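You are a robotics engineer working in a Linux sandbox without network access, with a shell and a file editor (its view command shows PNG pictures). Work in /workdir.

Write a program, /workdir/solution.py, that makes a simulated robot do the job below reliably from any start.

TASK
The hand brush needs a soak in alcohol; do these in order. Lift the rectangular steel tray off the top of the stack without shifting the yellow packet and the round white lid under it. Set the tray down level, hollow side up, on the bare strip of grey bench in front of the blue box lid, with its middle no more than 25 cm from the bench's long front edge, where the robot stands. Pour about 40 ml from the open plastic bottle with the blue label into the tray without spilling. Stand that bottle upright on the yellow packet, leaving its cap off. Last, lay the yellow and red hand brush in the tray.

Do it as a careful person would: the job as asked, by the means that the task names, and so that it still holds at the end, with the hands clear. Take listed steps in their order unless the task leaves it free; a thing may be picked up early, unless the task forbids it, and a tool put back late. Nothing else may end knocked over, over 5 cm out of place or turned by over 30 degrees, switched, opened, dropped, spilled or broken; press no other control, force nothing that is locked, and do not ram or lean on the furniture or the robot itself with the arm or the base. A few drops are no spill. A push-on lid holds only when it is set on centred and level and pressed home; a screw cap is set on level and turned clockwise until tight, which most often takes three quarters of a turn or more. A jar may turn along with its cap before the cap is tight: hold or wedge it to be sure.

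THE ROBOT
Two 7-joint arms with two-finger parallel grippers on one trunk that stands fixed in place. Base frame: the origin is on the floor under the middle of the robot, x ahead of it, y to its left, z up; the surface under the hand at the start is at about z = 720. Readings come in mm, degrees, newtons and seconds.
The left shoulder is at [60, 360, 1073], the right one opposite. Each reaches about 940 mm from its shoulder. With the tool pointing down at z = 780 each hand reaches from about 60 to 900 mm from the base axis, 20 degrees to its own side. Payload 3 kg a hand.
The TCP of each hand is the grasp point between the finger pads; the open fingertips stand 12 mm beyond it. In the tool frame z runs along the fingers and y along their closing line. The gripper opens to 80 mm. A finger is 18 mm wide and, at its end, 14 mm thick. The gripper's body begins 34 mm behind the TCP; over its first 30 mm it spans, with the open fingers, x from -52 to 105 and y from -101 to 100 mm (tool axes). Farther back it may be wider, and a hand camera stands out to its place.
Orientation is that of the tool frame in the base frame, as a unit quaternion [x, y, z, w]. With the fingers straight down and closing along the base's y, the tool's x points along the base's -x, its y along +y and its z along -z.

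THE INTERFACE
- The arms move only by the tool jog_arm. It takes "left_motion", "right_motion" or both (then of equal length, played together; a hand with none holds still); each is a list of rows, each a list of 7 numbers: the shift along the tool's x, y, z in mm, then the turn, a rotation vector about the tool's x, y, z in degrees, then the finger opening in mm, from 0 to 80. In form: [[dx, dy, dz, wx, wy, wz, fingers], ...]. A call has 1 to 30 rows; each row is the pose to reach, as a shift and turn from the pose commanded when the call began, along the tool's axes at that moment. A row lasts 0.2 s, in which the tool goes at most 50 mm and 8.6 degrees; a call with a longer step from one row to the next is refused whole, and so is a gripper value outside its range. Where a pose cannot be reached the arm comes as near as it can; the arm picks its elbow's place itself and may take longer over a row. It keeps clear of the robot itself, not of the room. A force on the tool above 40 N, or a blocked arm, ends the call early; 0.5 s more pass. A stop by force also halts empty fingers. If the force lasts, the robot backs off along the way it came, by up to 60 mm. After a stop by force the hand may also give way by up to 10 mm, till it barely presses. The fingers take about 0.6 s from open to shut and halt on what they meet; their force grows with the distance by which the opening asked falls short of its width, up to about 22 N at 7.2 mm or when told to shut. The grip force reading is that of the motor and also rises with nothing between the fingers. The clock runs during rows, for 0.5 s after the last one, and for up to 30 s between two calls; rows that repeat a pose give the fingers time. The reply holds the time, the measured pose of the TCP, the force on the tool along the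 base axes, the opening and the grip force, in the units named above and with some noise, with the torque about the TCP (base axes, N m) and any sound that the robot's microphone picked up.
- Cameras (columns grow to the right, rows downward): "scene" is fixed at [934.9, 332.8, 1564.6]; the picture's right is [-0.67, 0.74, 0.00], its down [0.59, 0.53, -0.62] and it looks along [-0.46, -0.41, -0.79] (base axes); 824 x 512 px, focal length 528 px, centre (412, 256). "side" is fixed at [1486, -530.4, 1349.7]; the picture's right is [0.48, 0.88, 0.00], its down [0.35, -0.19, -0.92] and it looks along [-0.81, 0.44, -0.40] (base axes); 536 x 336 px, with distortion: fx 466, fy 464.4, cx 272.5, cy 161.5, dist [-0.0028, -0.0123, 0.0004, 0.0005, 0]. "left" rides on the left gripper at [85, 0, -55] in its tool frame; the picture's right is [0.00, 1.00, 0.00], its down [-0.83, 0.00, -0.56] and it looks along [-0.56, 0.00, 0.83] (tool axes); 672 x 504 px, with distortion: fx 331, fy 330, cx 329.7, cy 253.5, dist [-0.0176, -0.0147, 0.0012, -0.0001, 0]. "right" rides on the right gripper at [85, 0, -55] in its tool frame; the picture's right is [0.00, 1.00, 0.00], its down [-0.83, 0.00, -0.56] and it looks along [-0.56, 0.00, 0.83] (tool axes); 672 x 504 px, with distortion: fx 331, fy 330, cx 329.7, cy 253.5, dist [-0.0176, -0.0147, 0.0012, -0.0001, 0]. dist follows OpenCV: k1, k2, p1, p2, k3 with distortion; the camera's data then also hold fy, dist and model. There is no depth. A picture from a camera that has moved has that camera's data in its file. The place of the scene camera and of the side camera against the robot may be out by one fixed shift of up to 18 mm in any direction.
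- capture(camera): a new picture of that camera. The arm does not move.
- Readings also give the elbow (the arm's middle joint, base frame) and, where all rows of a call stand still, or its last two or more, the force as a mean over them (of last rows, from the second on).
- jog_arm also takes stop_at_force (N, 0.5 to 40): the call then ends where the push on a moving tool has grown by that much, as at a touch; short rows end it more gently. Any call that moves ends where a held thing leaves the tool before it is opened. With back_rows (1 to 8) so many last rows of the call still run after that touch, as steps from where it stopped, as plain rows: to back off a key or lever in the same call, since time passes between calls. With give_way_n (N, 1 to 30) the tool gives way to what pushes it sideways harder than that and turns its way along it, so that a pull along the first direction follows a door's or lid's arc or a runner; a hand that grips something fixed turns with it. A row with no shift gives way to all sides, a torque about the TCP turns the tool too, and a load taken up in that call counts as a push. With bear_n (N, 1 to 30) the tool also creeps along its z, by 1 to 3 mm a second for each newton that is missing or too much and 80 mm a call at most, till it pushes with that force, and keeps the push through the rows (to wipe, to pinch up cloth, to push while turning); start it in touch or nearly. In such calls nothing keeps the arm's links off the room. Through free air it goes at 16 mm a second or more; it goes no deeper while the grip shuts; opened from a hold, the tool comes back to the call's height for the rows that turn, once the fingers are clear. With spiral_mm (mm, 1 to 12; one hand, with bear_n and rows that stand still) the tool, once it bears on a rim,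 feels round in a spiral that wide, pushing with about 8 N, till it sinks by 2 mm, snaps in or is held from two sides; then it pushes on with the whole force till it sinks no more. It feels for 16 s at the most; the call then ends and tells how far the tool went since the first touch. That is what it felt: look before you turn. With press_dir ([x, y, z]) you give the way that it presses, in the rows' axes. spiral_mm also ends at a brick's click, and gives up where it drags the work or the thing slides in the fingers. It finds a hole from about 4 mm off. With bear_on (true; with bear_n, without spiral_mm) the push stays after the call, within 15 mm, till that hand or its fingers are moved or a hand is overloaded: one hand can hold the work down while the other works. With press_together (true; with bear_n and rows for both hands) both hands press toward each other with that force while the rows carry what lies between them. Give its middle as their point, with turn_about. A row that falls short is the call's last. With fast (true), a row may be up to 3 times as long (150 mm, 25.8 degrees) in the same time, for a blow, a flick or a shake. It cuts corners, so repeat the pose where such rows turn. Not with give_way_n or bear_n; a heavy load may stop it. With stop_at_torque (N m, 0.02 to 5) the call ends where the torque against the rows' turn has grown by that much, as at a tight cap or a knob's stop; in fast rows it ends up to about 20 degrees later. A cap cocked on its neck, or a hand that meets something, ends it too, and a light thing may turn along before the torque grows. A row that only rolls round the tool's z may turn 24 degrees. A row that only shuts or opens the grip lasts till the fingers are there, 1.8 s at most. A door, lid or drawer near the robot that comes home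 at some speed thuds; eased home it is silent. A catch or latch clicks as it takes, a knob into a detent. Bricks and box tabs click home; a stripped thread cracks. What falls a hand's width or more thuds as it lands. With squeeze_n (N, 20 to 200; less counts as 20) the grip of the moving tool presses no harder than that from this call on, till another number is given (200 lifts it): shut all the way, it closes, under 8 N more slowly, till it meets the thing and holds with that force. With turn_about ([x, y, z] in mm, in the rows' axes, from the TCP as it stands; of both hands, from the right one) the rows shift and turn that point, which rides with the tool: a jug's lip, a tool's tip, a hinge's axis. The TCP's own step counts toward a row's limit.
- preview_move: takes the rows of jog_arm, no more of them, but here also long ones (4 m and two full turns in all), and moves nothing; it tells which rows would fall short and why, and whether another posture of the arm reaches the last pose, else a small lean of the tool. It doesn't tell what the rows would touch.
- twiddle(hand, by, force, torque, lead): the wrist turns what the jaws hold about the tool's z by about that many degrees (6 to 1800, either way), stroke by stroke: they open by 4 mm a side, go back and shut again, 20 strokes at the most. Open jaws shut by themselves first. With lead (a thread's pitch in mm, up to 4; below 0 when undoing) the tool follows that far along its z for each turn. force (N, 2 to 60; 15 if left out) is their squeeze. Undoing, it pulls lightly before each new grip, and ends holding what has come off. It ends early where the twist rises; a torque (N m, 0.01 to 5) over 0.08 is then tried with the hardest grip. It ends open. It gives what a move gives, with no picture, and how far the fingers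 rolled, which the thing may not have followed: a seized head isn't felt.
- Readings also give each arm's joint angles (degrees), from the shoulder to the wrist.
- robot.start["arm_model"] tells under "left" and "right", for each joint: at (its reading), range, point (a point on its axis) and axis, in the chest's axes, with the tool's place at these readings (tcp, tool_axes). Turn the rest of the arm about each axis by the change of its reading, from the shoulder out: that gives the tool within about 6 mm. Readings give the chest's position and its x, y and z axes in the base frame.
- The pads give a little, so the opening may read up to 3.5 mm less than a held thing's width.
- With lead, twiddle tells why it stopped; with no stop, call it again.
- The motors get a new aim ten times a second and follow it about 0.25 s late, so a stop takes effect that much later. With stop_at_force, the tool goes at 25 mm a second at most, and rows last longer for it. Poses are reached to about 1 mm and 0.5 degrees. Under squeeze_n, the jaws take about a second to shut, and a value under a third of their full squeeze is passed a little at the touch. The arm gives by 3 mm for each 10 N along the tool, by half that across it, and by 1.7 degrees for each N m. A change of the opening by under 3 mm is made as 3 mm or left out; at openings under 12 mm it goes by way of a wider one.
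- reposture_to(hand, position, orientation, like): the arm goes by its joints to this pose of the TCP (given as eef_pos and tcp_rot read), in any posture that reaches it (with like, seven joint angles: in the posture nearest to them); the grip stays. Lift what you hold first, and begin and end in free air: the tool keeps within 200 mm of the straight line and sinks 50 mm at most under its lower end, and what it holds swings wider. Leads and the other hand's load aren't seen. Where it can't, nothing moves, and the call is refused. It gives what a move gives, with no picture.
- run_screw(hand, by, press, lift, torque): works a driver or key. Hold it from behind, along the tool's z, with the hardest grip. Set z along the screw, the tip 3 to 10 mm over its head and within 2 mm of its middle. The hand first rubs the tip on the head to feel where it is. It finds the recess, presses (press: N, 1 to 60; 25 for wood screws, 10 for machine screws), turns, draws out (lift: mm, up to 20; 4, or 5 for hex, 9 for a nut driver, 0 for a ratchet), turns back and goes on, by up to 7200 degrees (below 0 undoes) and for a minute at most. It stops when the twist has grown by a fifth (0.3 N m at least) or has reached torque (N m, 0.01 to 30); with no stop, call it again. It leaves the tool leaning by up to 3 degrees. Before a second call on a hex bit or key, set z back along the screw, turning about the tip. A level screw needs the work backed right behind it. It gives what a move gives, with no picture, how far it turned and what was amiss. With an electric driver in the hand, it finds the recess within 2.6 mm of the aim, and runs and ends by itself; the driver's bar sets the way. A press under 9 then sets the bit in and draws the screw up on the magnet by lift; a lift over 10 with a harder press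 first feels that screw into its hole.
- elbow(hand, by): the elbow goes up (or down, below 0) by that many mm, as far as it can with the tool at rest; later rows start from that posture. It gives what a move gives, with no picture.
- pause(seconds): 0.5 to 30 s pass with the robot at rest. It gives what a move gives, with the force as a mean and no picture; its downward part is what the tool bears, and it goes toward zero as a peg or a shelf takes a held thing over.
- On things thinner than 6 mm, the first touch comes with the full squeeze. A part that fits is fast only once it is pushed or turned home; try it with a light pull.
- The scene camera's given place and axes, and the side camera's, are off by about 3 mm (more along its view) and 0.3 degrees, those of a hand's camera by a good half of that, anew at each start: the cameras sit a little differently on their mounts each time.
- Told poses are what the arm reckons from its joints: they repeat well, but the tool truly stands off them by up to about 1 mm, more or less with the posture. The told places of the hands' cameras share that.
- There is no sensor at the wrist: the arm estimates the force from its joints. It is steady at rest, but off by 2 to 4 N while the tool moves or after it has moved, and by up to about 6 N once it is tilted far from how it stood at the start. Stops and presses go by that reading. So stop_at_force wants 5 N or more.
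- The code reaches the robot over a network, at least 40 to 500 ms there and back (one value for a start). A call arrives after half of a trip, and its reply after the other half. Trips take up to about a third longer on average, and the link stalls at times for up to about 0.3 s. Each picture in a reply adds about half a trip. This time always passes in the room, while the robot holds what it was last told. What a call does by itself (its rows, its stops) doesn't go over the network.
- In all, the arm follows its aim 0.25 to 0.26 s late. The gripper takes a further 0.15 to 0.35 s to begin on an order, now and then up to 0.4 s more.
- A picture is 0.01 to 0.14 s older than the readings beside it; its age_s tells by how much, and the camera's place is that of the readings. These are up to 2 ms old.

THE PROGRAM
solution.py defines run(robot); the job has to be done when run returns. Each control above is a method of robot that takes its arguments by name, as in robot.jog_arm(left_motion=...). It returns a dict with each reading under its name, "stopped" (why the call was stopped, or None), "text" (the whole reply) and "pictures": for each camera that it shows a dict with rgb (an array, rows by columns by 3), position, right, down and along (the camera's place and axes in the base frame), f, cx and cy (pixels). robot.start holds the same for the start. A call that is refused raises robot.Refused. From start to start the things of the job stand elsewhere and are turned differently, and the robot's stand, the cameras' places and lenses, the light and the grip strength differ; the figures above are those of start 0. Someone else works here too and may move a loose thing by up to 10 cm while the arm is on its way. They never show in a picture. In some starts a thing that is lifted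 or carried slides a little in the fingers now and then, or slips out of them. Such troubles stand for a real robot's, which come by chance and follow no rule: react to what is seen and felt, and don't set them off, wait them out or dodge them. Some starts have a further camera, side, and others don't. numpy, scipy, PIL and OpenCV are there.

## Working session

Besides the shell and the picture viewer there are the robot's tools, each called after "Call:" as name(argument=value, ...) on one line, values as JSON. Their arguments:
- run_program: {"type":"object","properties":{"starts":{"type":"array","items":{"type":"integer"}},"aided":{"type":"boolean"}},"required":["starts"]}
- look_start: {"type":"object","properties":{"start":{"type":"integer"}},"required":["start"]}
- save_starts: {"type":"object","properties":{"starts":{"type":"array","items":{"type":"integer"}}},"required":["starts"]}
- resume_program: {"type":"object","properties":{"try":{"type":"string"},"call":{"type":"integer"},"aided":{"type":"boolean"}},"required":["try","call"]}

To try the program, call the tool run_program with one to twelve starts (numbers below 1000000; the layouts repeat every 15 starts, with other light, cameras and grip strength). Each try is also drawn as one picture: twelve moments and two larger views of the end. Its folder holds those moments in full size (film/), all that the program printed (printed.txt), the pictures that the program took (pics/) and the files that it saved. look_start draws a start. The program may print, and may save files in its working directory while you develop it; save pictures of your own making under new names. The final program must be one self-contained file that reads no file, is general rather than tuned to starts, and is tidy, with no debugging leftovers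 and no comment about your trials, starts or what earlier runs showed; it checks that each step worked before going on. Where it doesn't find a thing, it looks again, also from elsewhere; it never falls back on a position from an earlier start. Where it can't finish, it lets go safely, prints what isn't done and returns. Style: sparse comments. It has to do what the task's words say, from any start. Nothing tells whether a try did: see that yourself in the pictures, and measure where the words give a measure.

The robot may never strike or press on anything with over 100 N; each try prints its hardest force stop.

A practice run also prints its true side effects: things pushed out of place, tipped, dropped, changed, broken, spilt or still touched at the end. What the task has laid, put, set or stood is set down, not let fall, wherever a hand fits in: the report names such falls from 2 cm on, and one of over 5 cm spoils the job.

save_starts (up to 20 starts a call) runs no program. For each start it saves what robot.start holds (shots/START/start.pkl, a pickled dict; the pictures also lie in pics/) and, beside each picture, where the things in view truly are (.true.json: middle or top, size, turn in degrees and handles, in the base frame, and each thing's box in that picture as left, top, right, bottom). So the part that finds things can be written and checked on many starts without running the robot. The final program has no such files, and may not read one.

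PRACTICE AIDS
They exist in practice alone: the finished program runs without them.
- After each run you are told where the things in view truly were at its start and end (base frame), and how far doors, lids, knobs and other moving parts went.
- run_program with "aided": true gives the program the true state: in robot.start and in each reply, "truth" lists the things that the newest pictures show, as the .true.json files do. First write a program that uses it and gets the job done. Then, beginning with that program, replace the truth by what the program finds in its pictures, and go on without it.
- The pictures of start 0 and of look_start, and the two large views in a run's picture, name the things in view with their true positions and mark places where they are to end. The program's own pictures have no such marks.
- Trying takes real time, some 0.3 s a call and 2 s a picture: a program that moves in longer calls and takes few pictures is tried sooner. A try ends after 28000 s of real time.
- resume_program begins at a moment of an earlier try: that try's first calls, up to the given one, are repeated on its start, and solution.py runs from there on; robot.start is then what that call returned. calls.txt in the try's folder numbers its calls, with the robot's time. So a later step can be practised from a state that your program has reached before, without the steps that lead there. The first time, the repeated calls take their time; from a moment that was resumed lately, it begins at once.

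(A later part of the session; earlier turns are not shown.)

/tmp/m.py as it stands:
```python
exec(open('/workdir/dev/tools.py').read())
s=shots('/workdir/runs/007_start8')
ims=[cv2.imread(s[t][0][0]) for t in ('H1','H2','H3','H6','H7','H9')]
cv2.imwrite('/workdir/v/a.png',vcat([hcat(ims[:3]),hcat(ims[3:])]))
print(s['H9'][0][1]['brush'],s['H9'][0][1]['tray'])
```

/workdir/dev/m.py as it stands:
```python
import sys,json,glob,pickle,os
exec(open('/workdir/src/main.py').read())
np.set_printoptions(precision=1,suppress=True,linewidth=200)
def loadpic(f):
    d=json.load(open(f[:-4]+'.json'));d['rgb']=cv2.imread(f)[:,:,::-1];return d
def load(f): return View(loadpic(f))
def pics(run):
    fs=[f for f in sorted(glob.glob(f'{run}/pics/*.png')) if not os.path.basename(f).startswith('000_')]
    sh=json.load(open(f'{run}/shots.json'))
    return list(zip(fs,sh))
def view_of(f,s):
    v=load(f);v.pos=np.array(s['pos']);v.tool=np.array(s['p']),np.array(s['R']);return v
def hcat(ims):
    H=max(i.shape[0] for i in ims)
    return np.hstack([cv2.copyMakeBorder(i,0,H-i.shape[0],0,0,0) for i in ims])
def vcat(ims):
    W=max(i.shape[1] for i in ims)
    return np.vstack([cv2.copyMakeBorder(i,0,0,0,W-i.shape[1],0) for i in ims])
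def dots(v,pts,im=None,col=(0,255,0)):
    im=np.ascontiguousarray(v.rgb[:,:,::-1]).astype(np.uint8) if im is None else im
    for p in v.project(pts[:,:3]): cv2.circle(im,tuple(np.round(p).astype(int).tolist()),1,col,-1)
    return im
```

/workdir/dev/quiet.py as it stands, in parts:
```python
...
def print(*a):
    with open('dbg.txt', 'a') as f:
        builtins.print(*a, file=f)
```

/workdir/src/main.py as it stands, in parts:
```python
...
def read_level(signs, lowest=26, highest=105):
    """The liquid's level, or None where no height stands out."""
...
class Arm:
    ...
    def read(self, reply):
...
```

```bash
cd /workdir && sed -n 420,1100p src/main.py
```

```text
            q = np.clip(q + np.degrees(dq) * 0.3 / max(0.3, np.abs(dq).max()), self.low, self.high)
        return q, np.abs(error).max() < 5e-3


class Arm:
    def __init__(self, robot, name, rest):
        self.robot, self.name, self.rest = robot, name, np.array(rest, float)
        self.chain = Chain(robot.start, name)
        self.opening = 80
        self.held_width = 0
        self.camera_error = np.zeros(3)
        self.read(robot.start)

    def read(self, reply):
        self.p = np.array(reply[self.name + '_eef_pos'], float)
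        self.R = Rot.from_quat(reply[self.name + '_tcp_rot']).as_matrix()
        self.width = reply[self.name + '_gripper_width']
        self.stopped = reply['stopped']
        narrower = self.held_width - self.width > max(1.3, 0.2 * self.held_width)
        if self.held_width and (narrower or 'left the tool' in str(self.stopped)):
            self.held_width = 0
            raise Dropped(f'a thing slipped out of the {self.name} hand')

    def look(self):
        view = View(self.robot.capture(camera=self.name)['pictures'][self.name])
        view.pos += self.camera_error @ view.axes
        view.tool = self.p, self.R
        return view

    def calibrate(self, views):
        """Corrects the camera's place by where the open finger pads show in its pictures."""
        def pads(error, view, guess):
            return placed(OPEN_PADS, view.tool[0] - error @ view.axes, view.tool[1])

        error, fit = snap(views, pads, [0, 0, 0], [2.5] * 3, faint=10)
        if fit > 0.4:
            self.camera_error += error
            for view in views:
                view.pos += error @ view.axes

    def reaches(self, p, R):
        return self.chain.solve(p, R, self.rest)[1]

    def pause(self, seconds):
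        self.read(self.robot.pause(seconds=seconds))

    def follow(self, poses, step=35, turn=7, slack=10, **guard):
        """Goes through the poses; with a guard, tells whether a touch ended the way."""
        path = [(self.p, self.R)]
        for p, R in poses:
            p0, R0 = path[-1]
            d, w = p - p0, Rot.from_matrix(R0.T @ R).as_rotvec(degrees=True)
            n = math.ceil(max(np.linalg.norm(d) / step, np.linalg.norm(w) / turn, 1))
            path += [(p0 + d * k / n, R0 @ Rot.from_rotvec(w * k / n, degrees=True).as_matrix()) for k in range(1, n + 1)]
        for i in range(1, len(path), 30):
            p0, R0 = path[i - 1]
            rows = [[*(R0.T @ (p - p0)).tolist(), *Rot.from_matrix(R0.T @ R).as_rotvec(degrees=True).tolist(), self.opening]
                    for p, R in path[i:i + 30]]
            self.read(self.robot.jog_arm(**{self.name + '_motion': rows}, **guard))
            if self.stopped:
                break
        if not guard and np.linalg.norm(self.p - path[-1][0]) > slack:
            raise Failed(f'the {self.name} arm fell short: {self.stopped or "out of reach"}')
        return bool(self.stopped)

    def move(self, p, R=None, **how):
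        return self.follow([(np.asarray(p, float), self.R if R is None else R)], **how)

    def travel(self, p, R):
        """Goes through free air by the joints, into an easy posture."""
        q, _ = self.chain.solve(p, R, self.rest)
        self.read(self.robot.reposture_to(hand=self.name, position=np.asarray(p, float).tolist(),
                                          orientation=Rot.from_matrix(R).as_quat().tolist(), like=q.tolist()))

    def lower(self, p, R):
        """Lowers the held thing until it bears, which is expected with the hand at p."""
        for _ in range(2):
            touched = self.move(p - 9 * UP, R, step=1.5, stop_at_force=5)
            if self.p[2] < p[2] + 4:
                break
        return touched

    def set_fingers(self, opening):
        self.opening, self.held_width = opening, 0
        self.follow([(self.p, self.R)] * 3, slack=math.inf)

    def grasp(self, least, most):
        before = self.opening
        self.set_fingers(0)
        if least < self.width < most:
            self.held_width = self.width
        else:
            self.set_fingers(before)
        return self.held_width > 0

    def shed(self, opening, lowest):
        """Opens the fingers; what still hangs in them is first lowered until it bears."""
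        self.held_width = 0
        self.pause(1)
        if self.width > 1:
            self.move(at_height(self.p, min(lowest, self.p[2])), step=3, stop_at_force=5)
        self.set_fingers(opening)

    def withdraw(self, z):
        self.move(self.p - 40 * self.R[:, 2], step=10, slack=25)
        self.move(at_height(self.p + [25, 0, 0], max(z, self.p[2])))
        self.opening = 80


class HeldBottle:
    """The bottle's pose in the hand, followed by the hand's camera since it may slide."""

    def __init__(self, arm, foot, heading):
        self.arm = arm
        self.mouth = arm.R.T @ (foot + 150 * UP - arm.p)
        self.axes = arm.R.T @ rot(UP, heading)
        self.slide = np.zeros(5)
        self.slid = False
        view = arm.look()
        self.eye, self.eye_axes = arm.R.T @ (view.pos - arm.p), view.axes @ arm.R

    def in_hand(self, slide):
        axes = Rot.from_rotvec([0, *slide[3:]], degrees=True).as_matrix() @ self.axes
        return self.mouth + slide[:3] - 150 * axes[:, 2], axes

    def pose(self, slide=None):
        foot, axes = self.in_hand(self.slide if slide is None else slide)
        return self.arm.p + self.arm.R @ foot, self.arm.R @ axes

    def hand_for(self, foot, axes):
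        foot_in_hand, axes_in_hand = self.in_hand(self.slide)
        R = axes @ axes_in_hand.T
        return foot - R @ foot_in_hand, R

    def outline(self, slide, view, guess):
        foot, axes = self.pose(guess)
        return placed(bottle_outline(axes.T @ (view.pos - foot), 75), *self.pose(slide))

    def check(self):
        for spread in (1, 2, 3):
            view = self.arm.look()
            view.pos, view.axes = self.arm.p + self.arm.R @ self.eye, self.eye_axes @ self.arm.R.T
            slide, fit = snap([view], self.outline, self.slide, spread * np.array([3, 1, 3, 4, 1]), rounds=4 + spread)
            if fit > 0.24:
                self.slid = np.linalg.norm(slide[:3] - self.slide[:3]) > 0.6
                # The angle shows best while the bottle is upright.
                if self.slid:
                    self.slide = slide
                elif tilt_of(self.pose()[1]) < 10:
                    self.slide = (self.slide + slide) / 2
                return view
        raise Failed('the bottle cannot be made out in the hand')

    def level_signs(self):
        view = self.check()
        foot, axes = self.pose()
        return level_signs(view, foot, axes[:, 2])


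# ---------------------------------------------------------------- the job

LEFT_LOOKOUTS = [([400, 60, 1040], downward(0, -12)), ([420, 20, 1000], downward(-90, 12)),
                 ([500, -40, 1070], downward(-45)), ([480, 200, 1070], downward(-10, 5))]
RIGHT_LOOKOUTS = [looking(np.array(eye), target) for eye, target in (
    ([400, -620, 1100], [400, -260, 740]), ([520, -480, 1080], [390, -200, 740]),
    ([330, -700, 1120], [480, -400, 740]), ([420, -430, 1130], [460, -60, 740]))]
LEFT_PARK = [480, 490, 1020], downward(-90)
RIGHT_PARK = [420, -380, 1000], sideways(100, 15)
BOTTLE_AREA = [450, -230, BENCH], [260, 420]
POUR_HEADING = 128
STAND_HEADING = 110
CARRY_HEIGHT = PACKET_TOP + 24


class Job:
    def __init__(self, robot):
        self.robot = robot
        self.left = Arm(robot, 'left', [15, 10, 10, 140, 0, 40, 0])
        self.right = Arm(robot, 'right', [-15, 25, 0, 130, 50, 90, 10])
        self.stack = self.goal = self.along = self.edge = self.across = None
        self.tray = self.tray_axes = self.foot = self.bottle = self.first_level = None
        self.signs = []

    def ground(self, p):
        return at_height(p, PACKET_TOP if apart(p, self.stack) < 55 else BENCH)

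    def survey(self):
        """Finds the stack, the bottle, the bench's edge and the blue lid, and picks the tray's place."""
        above, views = [], []
        for k, (left, right) in enumerate(zip(LEFT_LOOKOUTS, RIGHT_LOOKOUTS)):
            self.right.travel(*right)
            self.left.travel(*left)
            above.append(self.left.look())
            views += [above[-1], self.right.look()]
            if k == 0:
                continue
            if k == 1:
                self.left.calibrate(views[::2])
                self.right.calibrate(views[1::2])
            tray = find_tray(above[-2:], [430, 20], 230, [PACKET_TOP + RIM_HEIGHT])
            edge = tray and find_front_edge(views, tray[0])
            self.foot = find_bottle(views[-4:], *BOTTLE_AREA)
            blue = [p for view in views for p in view.patches(['blue'], np.array([700, 100, BENCH]), 500, 5)[:1]]
            lid = max(blue, key=len, default=[])
            if edge and self.foot is not None and len(lid) > 800:
                self.stack = self.tray = tray[0]
                self.edge, self.across = edge
                self.along = np.cross(UP, self.across)
                first, last = np.percentile((lid - self.edge) @ self.along, [1, 99])
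                sideways_mm = np.clip((self.stack - self.edge) @ self.along + 215, first + 70, last - 70)
                self.goal = self.edge + 165 * self.across + sideways_mm * self.along + RIM_HEIGHT * UP
                return
        raise Failed('the tray, the bottle, the bench edge and the blue lid were not all found')

    def locate_bottle(self):
        near = [looking(self.foot + offset, self.foot + 50 * UP)
                for offset in ([0, -320, 390], [130, -270, 370], [-90, -290, 400])]
        views = []
        for lookouts, area in ((near, (self.foot, [150, 150])), (RIGHT_LOOKOUTS, BOTTLE_AREA)):
            for pose in lookouts:
                if self.right.reaches(*pose):
                    self.right.travel(*pose)
                    views.append(self.right.look())
                    foot = find_bottle(views[-3:], *area) if len(views) > 1 else None
                    if foot is not None:
                        self.foot = foot
                        return
        raise Failed('no standing bottle was found')

    def locate_tray(self):
        heights = np.linspace(BENCH, PACKET_TOP, 3) + RIM_HEIGHT
        for offset, z, heading, reach in (([0, 0], 940, -90, 130), ([50, 30], 1000, -40, 180),
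                                          ([30, 90], 1060, -90, 240), ([60, -60], 1060, 0, 240)):
            self.left.move(at_height(np.maximum(self.tray[:2] + offset, [370, -180]), z), downward(heading))
            view = self.left.look()
            found = find_tray([view], self.tray, reach, heights, least=0.47)
            if found:
                self.tray, self.tray_axes = found
                return view
        raise Failed('the tray was not found')

    def tray_grasp(self):
        """A pinch on the tray's wall that keeps clear of bottle and stack, and the hand's pose to set it down."""
        bottle = np.vstack([arc(27, z, np.arange(0, 360, 20))[:, :3] for z in range(10, 151, 20)]) + self.foot
        stack = np.vstack([arc(r, z, np.arange(0, 360, 10))[:, :3] for r, z in ((78, 12), (65, 42), (35, 42))])
        stack += at_height(self.stack, BENCH)
        turn = wrapped(bearing(self.along) - bearing(self.tray_axes[:, 0]), 180)
        shift = rot(UP, bearing(self.tray_axes[:, 0]) + turn) @ self.tray_axes.T
        options = []
        for wall in (0, 90, 180, 270):
            out, half = flat(wall), 63.5 if wall % 180 == 0 else 43.5
            for heading in (wall - 90, wall + 90):
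                p = self.tray + self.tray_axes @ (half * out + 2 * UP)
                R = self.tray_axes @ rot(np.cross(UP, out), 8) @ downward(heading)
                there = self.goal + shift @ (p - self.tray), shift @ R
                gap = min(hand_gap(p, R, 26, bottle) - 15, 4 * hand_gap(p, R, 26, stack), 15)
                wrist = max(abs(wrapped(bearing(-M[:, 0]) + 60)) for M in (R, there[1]))
                cost = 0.04 * wrist + 0.2 * half + (self.tray_axes @ out)[0] - gap
                options.append((cost, (p, R), there))
        for _, here, there in sorted(options, key=lambda option: option[0]):
            if self.left.reaches(*here) and self.left.reaches(*there):
                return here, there
        raise Failed('the tray is out of reach')

    def carry_tray(self):
        arm = self.left
        (p, R), (goal, goal_R) = self.tray_grasp()
        arm.opening = 26
        arm.follow([(at_height(p, arm.p[2]), R), (p - 45 * R[:, 2], R)])
        seen = find_tray([arm.look()], self.tray, 60, [self.tray[2]])
        if not seen or apart(seen[0], self.tray) > 5:
            return False
        arm.move(p, R, step=10)
        if not arm.grasp(0.9, 6):
            return False
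        z = PACKET_TOP + RIM_HEIGHT + 30
        held = arm.R.T @ (self.tray - arm.p)
        try:
            arm.move(at_height(p, z), R, step=6)
            arm.move(at_height(goal, z), goal_R, step=20, turn=4)
            arm.move(goal + 16 * UP, goal_R, step=10)
            arm.lower(goal, goal_R)
            return True
        except Dropped:
            return False
        finally:
            self.tray = arm.p + arm.R @ held

    def shift_tray(self):
        self.survey()
        set_down = False
        for _ in range(6):
            view = self.locate_tray()
            level = abs(self.tray[2] - self.goal[2]) < 7 and tilt_of(self.tray_axes) < 5
            if set_down and level and apart(self.tray, self.goal) < 30:
                packet = find_packet(view, self.stack)
                self.stack = self.stack if packet is None else packet
                self.watch_from([0, 0, 0])
                return
            if self.tray[2] > PACKET_TOP + 10 and tilt_of(self.tray_axes) < 5 and apart(self.tray, self.stack) > 40:
                self.stack = self.tray
            if snap([self.right.look()], standing_bottle, self.foot, [3, 3, 1])[1] < 0.2:
                self.locate_bottle()
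                self.right.travel(*RIGHT_LOOKOUTS[0])
            set_down = self.carry_tray()
            self.left.set_fingers(24)
            self.left.withdraw(900)
        raise Failed('the tray did not come to lie level at its place')

    def approach_bottle(self, heading):
        """Closes in on the bottle, looking on the way; tells whether it ended between the fingers."""
        arm, R, views, way = self.right, sideways(heading, 15), [], []
        for back, z, step in ((153, 218, 35), (153, 118, 35), (113, 113, 20), (63, 93, 20), (3, 88, 10)):
            way.append((self.ground(self.foot) + z * UP - back * flat(heading), R))
            arm.move(*way[-1], step=step)
            views.append(arm.look())
            foot, _ = snap(views, standing_bottle, self.foot, [3, 3, 1])
            if support(views[-1], standing_bottle(foot, views[-1], foot)) < 0.24:
                break
            if len(views) > 1:
                self.foot = foot
        else:
            if arm.grasp(47, 58):
                self.signs = [level_signs(view, self.foot) for view in views]
                return True
        arm.follow(way[::-1], step=20)
        return False

    def take_bottle(self):
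        for _ in range(5):
            heading = np.interp((self.foot - self.edge) @ self.across, [10, 160, 240, 330], [112, 90, 72, 45])
            heading += bearing(self.across)
            if self.approach_bottle(heading):
                self.bottle = HeldBottle(self.right, self.foot, heading)
                self.bottle.check()
                self.right.move(self.right.p + 15 * UP, step=5)
                self.right.move(*self.bottle.hand_for(at_height(self.foot, CARRY_HEIGHT), rot(UP, heading)), step=12)
                return
            self.locate_bottle()
        raise Failed('the bottle could not be gripped')

    def with_bottle(self, action):
        """Does the action with the bottle in hand, taking it up again if it slips out."""
        for _ in range(4):
            try:
                if self.bottle is None:
                    self.take_bottle()
                return action()
            except Dropped:
                self.foot, self.bottle = self.ground(self.bottle.pose()[0]), None
                self.right.shed(80, self.foot[2] + 90)
                self.right.move(self.right.p + 130 * UP)
                self.locate_bottle()
        raise Failed('the bottle keeps slipping')

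    def carry_bottle(self, foot, heading):
        self.right.move(*self.bottle.hand_for(foot, rot(UP, heading)), step=22, turn=4)

    def watch_from(self, offset):
        p = at_height(self.tray, 945) + [15, 150, 0] + offset
        if np.linalg.norm(p - self.left.p) > 15:
            self.left.move(p, downward(-90))

    def watch_tray(self):
        """Looks for the tray on the bench with the left hand; tells how far it has moved."""
        for offset in ([0, 0, 0], [70, 0, 30], [-20, 30, 70]):
            self.watch_from(offset)
            found = find_tray([self.left.look()], self.tray, 130, [BENCH + RIM_HEIGHT], least=0.33)
            if found:
                moved = apart(found[0], self.tray)
                self.tray, self.tray_axes = found
                return moved
        raise Failed('the tray is not where it was set down')

    def pouring(self, tilt):
        """The hand's pose with the bottle at this tilt and its lip low over the tray."""
        ahead = flat(POUR_HEADING)
        axes = rot(UP, POUR_HEADING) @ rot([0, 1, 0], tilt)
        floor = 24 if apart(self.tray - 155 * ahead, self.stack) > 110 else 50
        t = math.radians(tilt)
        z = max(150 * math.cos(t) + 13 * math.sin(t) + floor, 42) + 0.7 * max(0, 60 - tilt)
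        lip = at_height(self.tray, BENCH + z) - 5 * ahead
        return self.bottle.hand_for(lip - axes @ [14, 0, 150], axes)

    def tilt_now(self):
        axis = self.bottle.pose()[1][:, 2]
        return math.degrees(math.atan2(axis @ flat(POUR_HEADING), axis[2]))

    def tip(self, end, pace):
        start = self.tilt_now()
        tilts = np.linspace(start, end, math.ceil(abs(end - start) / pace) + 1)
        self.right.follow([self.pouring(t) for t in tilts[1:]] + [self.pouring(end)], step=20, turn=4.5)

    def drain(self, goal):
        """Tips the bottle to the goal tilt and lets it run out; gives up if it slides in the fingers."""
        for short, pace in ((36, 4), (20, 2), (8, 1.5), (4.5, 0.6), (2.3, 0.4), (0.7, 0.4), (0.15, 0.4), (0, 0.4)):
            if goal - short > self.tilt_now() + 0.15:
                self.tip(goal - short, pace)
                self.bottle.check()
            if self.bottle.slid or short == 36 and self.watch_tray() > 8:
                return False
        self.right.pause(5)
        self.bottle.check()
        return not self.bottle.slid

    def settled_signs(self):
        """Holds the bottle upright and looks at its level with both hands' cameras."""
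        self.bottle.check()
        self.right.move(*self.pouring(0), step=10, turn=2)
        self.right.pause(2)
        signs = [self.bottle.level_signs()]
        for _ in range(2):
            view = self.left.look()
            foot, fit = snap([view], standing_bottle, self.bottle.pose()[0], [2, 2, 1])
            if fit > 0.2:
                signs.append(level_signs(view, foot))
        self.bottle.check()
        return signs

    def dose(self):
        self.watch_tray()
        self.right.move(*self.pouring(0), step=22, turn=4)
        for _ in range(4):
            self.signs += self.settled_signs()
            self.first_level = self.first_level or read_level(self.signs)
            if self.first_level:
                break
        else:
            raise Failed('the level in the bottle cannot be read')
        wanted = self.first_level - DOSE_ML / ML_PER_MM
        goal = tilt_leaving(wanted)
        for _ in range(8):
            drained = self.drain(goal)
            self.tip(0, 3.7)
            level = read_level(self.settled_signs(), wanted - 12, self.first_level + 3)
            if drained and (level is None or (level - wanted) * ML_PER_MM < 6):
                return level or wanted
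            if drained:
                goal += min(1.0, 0.7 * (tilt_leaving(wanted) - tilt_leaving(level)))
        raise Failed('too little ran out of the bottle')

    def pour(self):
        level = self.with_bottle(self.dose)
        print(f'Poured about {(self.first_level - level) * ML_PER_MM:.0f} ml.')

    def set_bottle_down(self, spot, heading):
        """Stands the bottle on the spot and backs off; gives the pictures taken on the way."""
        arm, upright = self.right, rot(UP, heading)
        self.bottle.check()
        arm.move(*self.bottle.hand_for(spot + 9 * UP, upright), step=8, turn=2)
        self.bottle.check()
        arm.lower(*self.bottle.hand_for(spot, upright))
        arm.set_fingers(80)
        self.bottle, p, views = None, arm.p, []
        for back, up in ((60, 5), (110, 25), (150, 30)):
            arm.move(p - back * flat(heading) + up * UP, step=15)
            views.append(arm.look())
        return views

    def bring_to_packet(self):
        spot = at_height(self.stack, PACKET_TOP)
        for offset in ([0, 0, 0], [0, 0, 0], [60, 0, 50], [-20, -30, 80], [0, -70, 110]):
            self.carry_bottle(at_height(spot, CARRY_HEIGHT), STAND_HEADING)
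            self.watch_from(offset)
            packet = find_packet(self.left.look(), spot)
            if packet is not None and apart(packet, spot) < 12:
                break
            spot = spot if packet is None else packet
        else:
            raise Failed('the yellow packet was not found')
        return spot, self.set_bottle_down(spot, STAND_HEADING)

    def stand_bottle(self):
        spot, views = self.with_bottle(self.bring_to_packet)
        foot, fit = snap(views, standing_bottle, spot, [4, 4, 1])
        self.right.move(*RIGHT_PARK)
        if fit < 0.22 or apart(foot, spot) > 15:
            raise Failed('the bottle is not seen upright on the packet')

    def locate_brush(self, near):
        """The brush's grip and head direction, and the view that shows them."""
        arm = self.left
        for lookout in (None, ([560, 180, 1060], downward(-10, 5)), ([480, 300, 1070], downward(-60)),
                        ([640, 60, 1040], downward(-30))):
            if lookout:
                arm.travel(*lookout)
                found = find_brush(arm.look(), np.array([650, 150, BENCH + BRUSH_TOP]), 450)
                near = found and found[0]
            if near is None:
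                continue
            poses = [(at_height(near + [dx, -15, 0], 925), downward(-10)) for dx in (-35, 20, -90, -140)]
            for pose in [pose for pose in poses if pose[0][0] > 370 and arm.reaches(*pose)][:1]:
                arm.travel(*pose)
                view = arm.look()
                found = find_brush(view, at_height(near, BENCH + BRUSH_TOP), 220)
                if found:
                    return *found, view
        raise Failed('the brush was not found')

    def brush_grasp(self, grip, head):
        """The hand's pose across the brush's head, slanted no more than its reach demands."""
        middle = grip + 32 * head - 2.5 * UP
        outward = unit(at_height(middle - self.left.chain.points[1], 0))
        side = np.sign(np.cross(head, -UP) @ outward)
        ways = sorted((1, -1), key=lambda s: abs(wrapped(bearing(s * head) + 50)))
        slants = [(12, 7), (13, 12), (15, 13), (17, 14), (20, 14)]
        if apart(middle, self.left.chain.points[1]) < 600:
            slants.insert(0, (0, 0))
        for lean, swing in slants:
            for way in ways:
                R = rot(head, lean * side) @ downward(bearing(way * head), swing)
                tips = grid([-9, 9], [-35, 35], [12]) @ R[2]
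                p = middle - R[:, 2] * (max(1 - tips.min(), 17) - BRUSH_TOP + 2.5) / -R[2, 2]
                if self.left.reaches(p + 3 * outward, R):
                    return p, R
        raise Failed('the brush is out of reach')

    def take_brush(self, grip, head, first):
        """Closes in on the brush and grips it; gives its grip's middle and its head's direction."""
        arm = self.left
        for back, opening in ((120, 80), (45, 42)):
            p, R = self.brush_grasp(grip, head)
            arm.opening = opening
            arm.move(p - back * R[:, 2], R, step=25)
            view = arm.look()
            found = find_brush(view, grip, 160)
            if not found:
                return None
            rays = np.array([(point - v.pos) / (point - v.pos)[2] for point, v in ((grip, first), (found[0], view))])
            split = rays[0] - rays[1]
            rise = split @ (found[0] - grip) / (split @ split + 0.02)
            rise = np.clip(rise, BENCH + BRUSH_TOP - grip[2], 60) if abs(rise) > 9 else 0
            grip, before = found[0] + rise * rays[1], grip + rise * rays[0]
            if apart(grip, before) > 8 or found[1] @ head < 0.97:
                return None
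            head = found[1]
        arm.move(*self.brush_grasp(grip, head), step=6, stop_at_force=12)
        return (grip, head) if arm.grasp(20, 40) else None

    def carry_brush(self, grip, head):
        arm = self.left
        lengthwise = self.tray_axes[:, 0] * np.sign(self.tray_axes[1, 0] * (arm.R[:, 0] @ head))
        turn = rot(UP, bearing(lengthwise) - bearing(head))
        goal = at_height(self.tray, BENCH + BRUSH_TOP + 3) - 54 * lengthwise + turn @ (arm.p - grip)
        R = turn @ arm.R
        # The brush may settle flat against the leaning pads, so half of the lean is taken back.
        R = rot(np.cross(UP, R[:, 1]), math.degrees(math.asin(R[2, 1])) / 2) @ R
        arm.move(arm.p + 20 * UP, step=6)
        arm.move(arm.p - 80 * arm.R[:, 2], step=15)
        arm.move(at_height(goal, arm.p[2]), R, step=25)
        arm.move(goal + 14 * UP, R, step=15)
        arm.lower(goal, R)

    def brush_in_tray(self):
        self.left.move(at_height(self.tray + [0, 30, 0], 930), downward(-90))
        found = find_brush(self.left.look(), self.tray + 11 * UP, 160)
        if not found:
            return False
        grip, head = found
        middle, tip = (np.abs((grip + d * head - self.tray) @ self.tray_axes) for d in (30, 105))
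        return max(middle[0] / 45, middle[1] / 25, tip[0] / 62, tip[1] / 32) < 1

    def lay_brush(self):
        arm, near = self.left, None
        self.watch_tray()
        for _ in range(6):
            grip, head, view = self.locate_brush(near)
            held, near = self.take_brush(grip, head, view), grip
            if held:
                try:
                    self.carry_brush(*held)
                    arm.set_fingers(44)
                except Dropped:
                    arm.shed(44, BENCH + 23)
                near = arm.p
            arm.withdraw(900)
            if apart(near, self.tray) < 80 and self.brush_in_tray():
                arm.move(*LEFT_PARK)
                return
        raise Failed('the brush did not come to lie in the tray')

    def let_go(self):
        """Sets down whatever is still held."""
        if self.right.held_width:
            if tilt_of(self.bottle.pose()[1]) > 15:
                self.tip(0, 3.7)
            self.carry_bottle(at_height(self.foot, CARRY_HEIGHT), 90)
            self.set_bottle_down(self.ground(self.foot), 90)
        if self.left.held_width:
            self.left.shed(self.left.width + 18, BENCH + 14)
            self.left.withdraw(900)


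def run(robot):
    job = Job(robot)
    steps = [('move the tray from the stack to the bench', job.shift_tray), ('pour the alcohol', job.pour),
             ('stand the bottle on the packet', job.stand_bottle), ('lay the brush in the tray', job.lay_brush)]
    for k, (_, step) in enumerate(steps):
        try:
            step()
        except (Failed, robot.Refused) as reason:
            print(f'Stopped: {reason}. Not done: {"; ".join(name for name, _ in steps[k:])}.')
            try:
                job.let_go()
            except (Failed, robot.Refused) as trouble:
                print(f'Could not set everything down: {trouble}.')
            return
    print('All steps are done.')
```

```bash
cd /workdir && cat src/debug.py && cat dev/walls.py && cat dev/sum.py && python3 dev/sum.py 'runs/013*' && cat runs/013_start24/dbg.txt | grep -n -i -E "level|tip|sign" | head -60
```

```text
import json as _json, os as _os, pickle as _pickle, sys as _sys
_log = open('dbg.txt', 'a')
def _say(*a):
    print(*a, file=_log, flush=True)
def _fmt(x):
    if isinstance(x, (tuple, list)): return '(' + ', '.join(_fmt(y) for y in x) + ')'
    if isinstance(x, np.ndarray):
        if x.shape == (3, 3): return 'R%s' % np.round(Rot.from_matrix(x).as_euler('ZYX', degrees=True), 1).tolist()
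        return str(np.round(x, 2).tolist()) if x.size < 8 else 'arr'
    if isinstance(x, float): return '%.2f' % x
    return 'view' if isinstance(x, View) else str(x)
def _wrap(owner, name):
    f = getattr(owner, name) if not isinstance(owner, dict) else owner[name]
    def g(*a, **k):
        r = f(*a, **k)
        _say('  >', name, _fmt(r))
        return r
    owner.__setitem__(name, g) if isinstance(owner, dict) else setattr(owner, name, g)
for _n in ('find_tray', 'find_bottle', 'find_packet', 'find_brush', 'find_front_edge', 'read_level', 'tilt_leaving'): _wrap(globals(), _n)
for _n in ('tray_grasp', 'carry_tray', 'approach_bottle', 'take_brush', 'brush_in_tray', 'drain', 'watch_tray'): _wrap(Job, _n)
_snap = snap
def snap(*a, **k):
    r = _snap(*a, **k)
    who = _sys._getframe(1).f_code.co_name
    if who not in ('<listcomp>', 'find_tray', 'find_bottle'): _say('    snap', who, _fmt(r))
    else: _fits.append(round(float(r[1]), 2))
    return r
_fits = []
def _depth():
    n, f = 0, _sys._getframe(1)
    while f: n, f = n + 1, f.f_back
    return n
_read = Arm.read
def _read2(self, reply):
    n = self.name
    if _fits: _say('    fits', sorted(_fits)[::-1][:5]); _fits.clear()
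    who = [f for f in (_sys._getframe(i).f_code.co_name for i in range(1, 7) if _depth() > i) if f not in ('follow', 'move', '_read2', 'g')][0]
    if who != 'look': _say(f"{reply['time']:.0f} {n[0]} {who} {np.round(reply[n + '_eef_pos']).astype(int).tolist()} q={np.round(reply[n + '_joint angles']).astype(int).tolist()} w={reply[n + '_gripper_width']:.1f}", str(reply['stopped'] or '')[:90])
    _read(self, reply)
Arm.read = _read2
_look = Arm.look
_shots = []
def _look2(self):
    v = _look(self)
    who = [_sys._getframe(i).f_code.co_name for i in range(1, 4)]
    _shots.append(dict(who=who, hand=self.name, pos=v.pos.tolist(), p=self.p.tolist(), R=self.R.tolist()))
    _json.dump(_shots, open('shots.json', 'w'))
    _say('    pic', len(_shots), self.name)
    return v
Arm.look = _look2
_ls = level_signs
_walls = []
def level_signs(view, foot, axis=UP):
    wall = arc(26.9 - WALL, 0, bearing(foot - view.pos) + np.arange(-85, 86.0))[:, :3]
    g = sample(view.grey, view.project(foot + wall + LEVELS[::-2, None, None] * axis / axis[2]))
    s = _ls(view, foot, axis)
    _walls.append((np.clip((g - np.median(g)) * 4 + 128, 0, 255).astype(np.uint8), s, _sys._getframe(2).f_code.co_name))
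    _pickle.dump(_walls, open('walls.pkl', 'wb'))
    return s
_sbd = Job.set_bottle_down
def _sbd2(self, spot, heading):
    views = _sbd(self, spot, heading)
    foot, fit = _snap(views, standing_bottle, spot, [4, 4, 1])
    _say('FINAL LEVEL', end_level := read_level([level_signs(v, foot) for v in views]))
    return views
Job.set_bottle_down = _sbd2

_lower = Arm.lower
def _lower2(self, p, R):
    if self.name == 'left': self.look()
    return _lower(self, p, R)
Arm.lower = _lower2

_tip = Job.tip
def _tip2(self, end, pace):
    z = self.right.R[:, 2]
    _say('    tilt %.2f hand %.2f slide %.2f -> %.2f' % (self.tilt_now(), math.degrees(math.atan2(-z[2], z @ flat(POUR_HEADING))), self.bottle.slide[3], end))
    return _tip(self, end, pace)
Job.tip = _tip2
exec(open('/workdir/dev/m.py').read())
rows=[]
for r in sys.argv[1:]:
    W=pickle.load(open(r+'/walls.pkl','rb'));ims=[]
    for im,s,who in W:
        im=cv2.cvtColor(cv2.resize(im[:,25:-25],(100,int(len(im)*1.5)),interpolation=cv2.INTER_CUBIC),cv2.COLOR_GRAY2BGR)
        for z in range(20,110,10):
            y=int((LEVELS[-1]-z)*3);cv2.line(im,(0,y),(5,y),(0,255,0),1)
            if not ims: cv2.putText(im,str(z),(6,y+4),0,0.35,(0,255,0))
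        L=read_level([s])
        if L: y=int((LEVELS[-1]-L)*3);cv2.line(im,(90,y),(100,y),(0,0,255),1);cv2.putText(im,str(L),(50,12),0,0.4,(0,0,255))
        cv2.putText(im,who[:7],(0,len(im)-4),0,0.4,(255,128,0))
        ims.append(im)
    cv2.putText(ims[0],r.split('start')[-1],(0,12),0,0.5,(0,255,255))
    rows.append(hcat(ims))
cv2.imwrite('/workdir/v/a.png',vcat(rows))
import sys,re,glob
for r in sorted(sum([glob.glob(a) for a in sys.argv[1:]],[]),key=lambda r:(r.split('_')[0],int(r.split('start')[1]))):
    try: t=open(r+'/dbg.txt').read()
    except OSError: continue
    lv=re.findall(r'read_level (\S+)',t);fin=re.findall(r'FINAL LEVEL (\S+)',t)
    tips=re.findall(r'tilt (\S+) hand (\S+) slide (\S+) -> 0.00',t)
    first=[l for l in lv if l!='None'][:1]
    ml=(float(first[0])-float(fin[-1]))*2.067 if first and fin and fin[-1]!='None' else float('nan')
    print(r.split('/')[-1],'ml %.0f'%ml,'levels',','.join(lv),'goal',re.findall(r'tilt_leaving (\S+)',t)[:1],'tips',[(a,c) for a,b,c in tips],
      'tries t%d b%d br%d'%tuple(len(re.findall('> '+k,t)) for k in('carry_tray','approach_bottle','take_brush')),'drops',t.count('left the tool'),'bw',re.findall(r' l (?:carry_brush|lower) .* w=([1-9]\d\.\d)',t)[::4])
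013_start20 ml 43 levels 65.50,51.00,None,44.50 goal ['86.01'] tips [('85.94', '-2.89'), ('86.51', '-2.78')] tries t1 b1 br1 drops 0 bw ['29.3', '29.3']
013_start21 ml 41 levels 69.25,49.75,49.50 goal ['85.19'] tips [('85.28', '0.17')] tries t1 b1 br1 drops 0 bw ['29.3', '29.1']
013_start22 ml 40 levels 61.25,43.00,42.00 goal ['86.95'] tips [('86.99', '0.30')] tries t1 b1 br2 drops 1 bw ['29.2', '29.6']
013_start24 ml 47 levels 63.75,47.75,39.50,41.00 goal ['86.39'] tips [('86.59', '0.05'), ('87.04', '0.06')] tries t1 b1 br1 drops 0 bw ['29.2', '28.8']
013_start26 ml 40 levels 70.00,49.50,50.50 goal ['85.02'] tips [('85.55', '-0.18')] tries t2 b1 br3 drops 3 bw ['18.5', '29.5']
013_start27 ml 51 levels 63.75,51.75,37.25,39.00 goal ['86.39'] tips [('86.57', '0.23'), ('87.78', '0.26')] tries t1 b1 br1 drops 0 bw ['29.6', '29.6']
013_start29 ml 38 levels 64.25,46.25,46.00 goal ['86.28'] tips [('86.36', '0.05')] tries t1 b1 br1 drops 0 bw ['29.2', '29.2']
74:72 r settled_signs [469, 247, 875] q=[26, 55, 22, 82, 66, 66, 50] w=53.3 
79:    snap settled_signs ([469.85, 255.59, 786.75], 0.21)
81:    snap settled_signs ([469.91, 255.63, 787.03], 0.20)
84:  > read_level 63.75
87:81 r tip [494, 214, 829] q=[49, 46, 0, 87, 34, 47, 77] w=53.3 
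95:85 r tip [497, 209, 806] q=[59, 49, -10, 85, 21, 46, 90] w=53.3 
99:88 r tip [497, 208, 790] q=[66, 53, -16, 82, 13, 48, 99] w=53.3 
103:91 r tip [499, 209, 786] q=[68, 55, -18, 80, 11, 49, 102] w=53.3 
107:94 r tip [497, 209, 782] q=[69, 56, -20, 80, 9, 50, 104] w=53.3 
111:97 r tip [497, 209, 780] q=[69, 56, -20, 79, 9, 51, 104] w=53.3 
115:99 r tip [497, 210, 779] q=[70, 56, -20, 79, 8, 51, 105] w=53.3 
119:101 r tip [498, 210, 778] q=[70, 57, -21, 78, 8, 51, 105] w=53.3 
127:114 r tip [468, 246, 874] q=[26, 55, 22, 83, 66, 66, 50] w=53.3 
130:115 r settled_signs [469, 246, 875] q=[26, 55, 22, 82, 66, 66, 50] w=53.3 
135:    snap settled_signs ([470.39, 254.17, 786.45], 0.22)
137:    snap settled_signs ([470.27, 254.61, 786.48], 0.21)
140:  > read_level 47.75
144:124 r tip [494, 213, 829] q=[49, 46, 0, 88, 34, 47, 78] w=52.9 
152:128 r tip [498, 210, 806] q=[59, 50, -10, 85, 21, 46, 91] w=52.9 
156:132 r tip [497, 209, 789] q=[66, 53, -16, 82, 13, 48, 99] w=52.9 
160:135 r tip [498, 209, 784] q=[68, 55, -18, 80, 10, 49, 102] w=52.9 
164:138 r tip [498, 210, 781] q=[69, 56, -19, 79, 9, 50, 103] w=52.9 
168:140 r tip [497, 210, 779] q=[70, 57, -21, 79, 8, 51, 105] w=52.9 
172:142 r tip [497, 210, 777] q=[70, 57, -20, 78, 8, 51, 105] w=52.9 
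176:144 r tip [498, 210, 778] q=[70, 57, -21, 78, 8, 52, 105] w=52.9 
184:157 r tip [469, 246, 875] q=[26, 55, 23, 82, 66, 66, 50] w=52.9 
187:159 r settled_signs [469, 246, 875] q=[26, 55, 23, 82, 66, 66, 50] w=52.9 
192:    snap settled_signs ([470.03, 256.25, 786.66], 0.19)
194:    snap settled_signs ([469.81, 256.32, 786.58], 0.18)
197:  > read_level 39.50
214:  > read_level 41.00
215:FINAL LEVEL 41.0
```

```bash
cd /workdir && python3 dev/walls.py runs/013_start24 runs/013_start27 runs/013_start20 && python3 -c "
from PIL import Image; print(Image.open('v/a.png').size)"
```

```text
(1700, 882)
```

View /workdir/v/a.png

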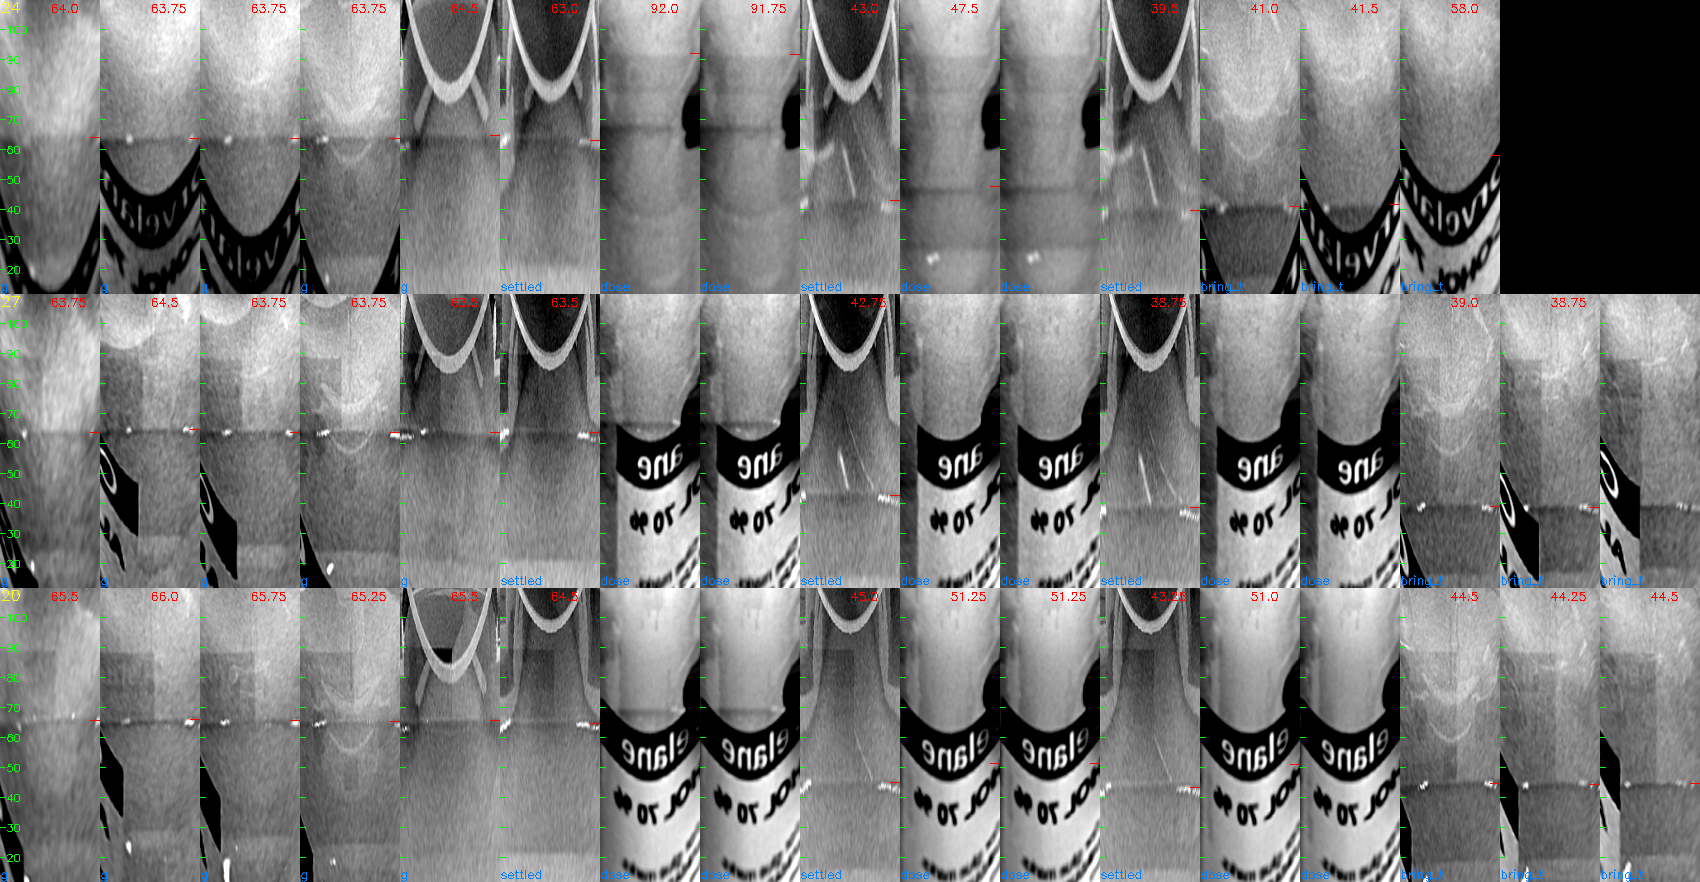

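```bash
cd /workdir && cat > dev/lv.py <<'E'
exec(open('/workdir/dev/m.py').read())
import glob
for r in sorted(sum([glob.glob(a) for a in sys.argv[1:]],[])):
    try: W=pickle.load(open(r+'/walls.pkl','rb'))
    except OSError: continue
    g=[s for im,s,w in W if w=='g' or w.startswith('appr')]
    first=read_level(g) if g else None
    fin=[s for im,s,w in W if w.startswith('bring')]
    inh=[read_level([s],26,(first or 100)+3) for im,s,w in W if w.startswith('settled') or w.startswith('level')]
    print(r[5:],'first',first,[read_level([s]) for s in g],'inhand',inh,'final',read_level(fin) if fin else None)
E
python3 dev/lv.py 'runs/0*' | sed 's/np.float64//g; s/[()]//g'
```

```text
008_start20 first 65.75 [65.0, 65.75, 66.25, 65.25, 65.5] inhand [64.75, 64.75, 41.75, 42.0] final None
008_start21 first 69.25 [69.25, None, 69.25, 69.25, 69.0] inhand [] final None
010_start20 first 65.75 [65.5, 66.0, 66.0, 65.25, 65.5] inhand [65.0, 65.0, 46.5, 46.75] final 49.0
010_start21 first 69.0 [68.75, None, 69.0, 69.25, 69.25] inhand [67.75, 68.25, 47.75, 47.75] final 48.0
010_start22 first 61.5 [None, 62.0, 61.25, 55.25, 60.0] inhand [60.0, 59.75] final None
010_start23 first 76.75 [77.5, 76.75, 76.75, 77.0, 76.5] inhand [75.5, 75.5, 59.0, 59.25] final 60.75
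012_start23 first 76.75 [77.5, 76.25, 76.75, 76.75, 76.5] inhand [75.75, 57.0] final 58.0
013_start20 first 65.5 [65.5, 66.0, 65.75, 65.25, 65.5] inhand [64.5, 45.0, 43.25] final 44.5
013_start21 first 69.25 [69.0, 69.0, 69.25, 69.25, 69.5] inhand [68.25, 48.75] final 49.5
013_start22 first 61.75 [None, 61.75, 61.75, 55.0, 60.25] inhand [59.25, 41.75] final 42.0
013_start24 first 64.0 [64.0, 63.75, 63.75, 63.75, 64.5] inhand [63.0, 43.0, 39.5] final 41.0
013_start26 first 69.75 [68.75, 70.0, 70.0, 69.5, 69.75] inhand [69.5, 49.75] final 50.5
013_start27 first 64.0 [63.75, 64.5, 63.75, 63.75, 63.5] inhand [63.5, 42.75, 38.75] final 39.0
013_start29 first 64.25 [63.25, None, 64.25, 63.75, 63.75] inhand [63.5, 45.75] final 46.0
```

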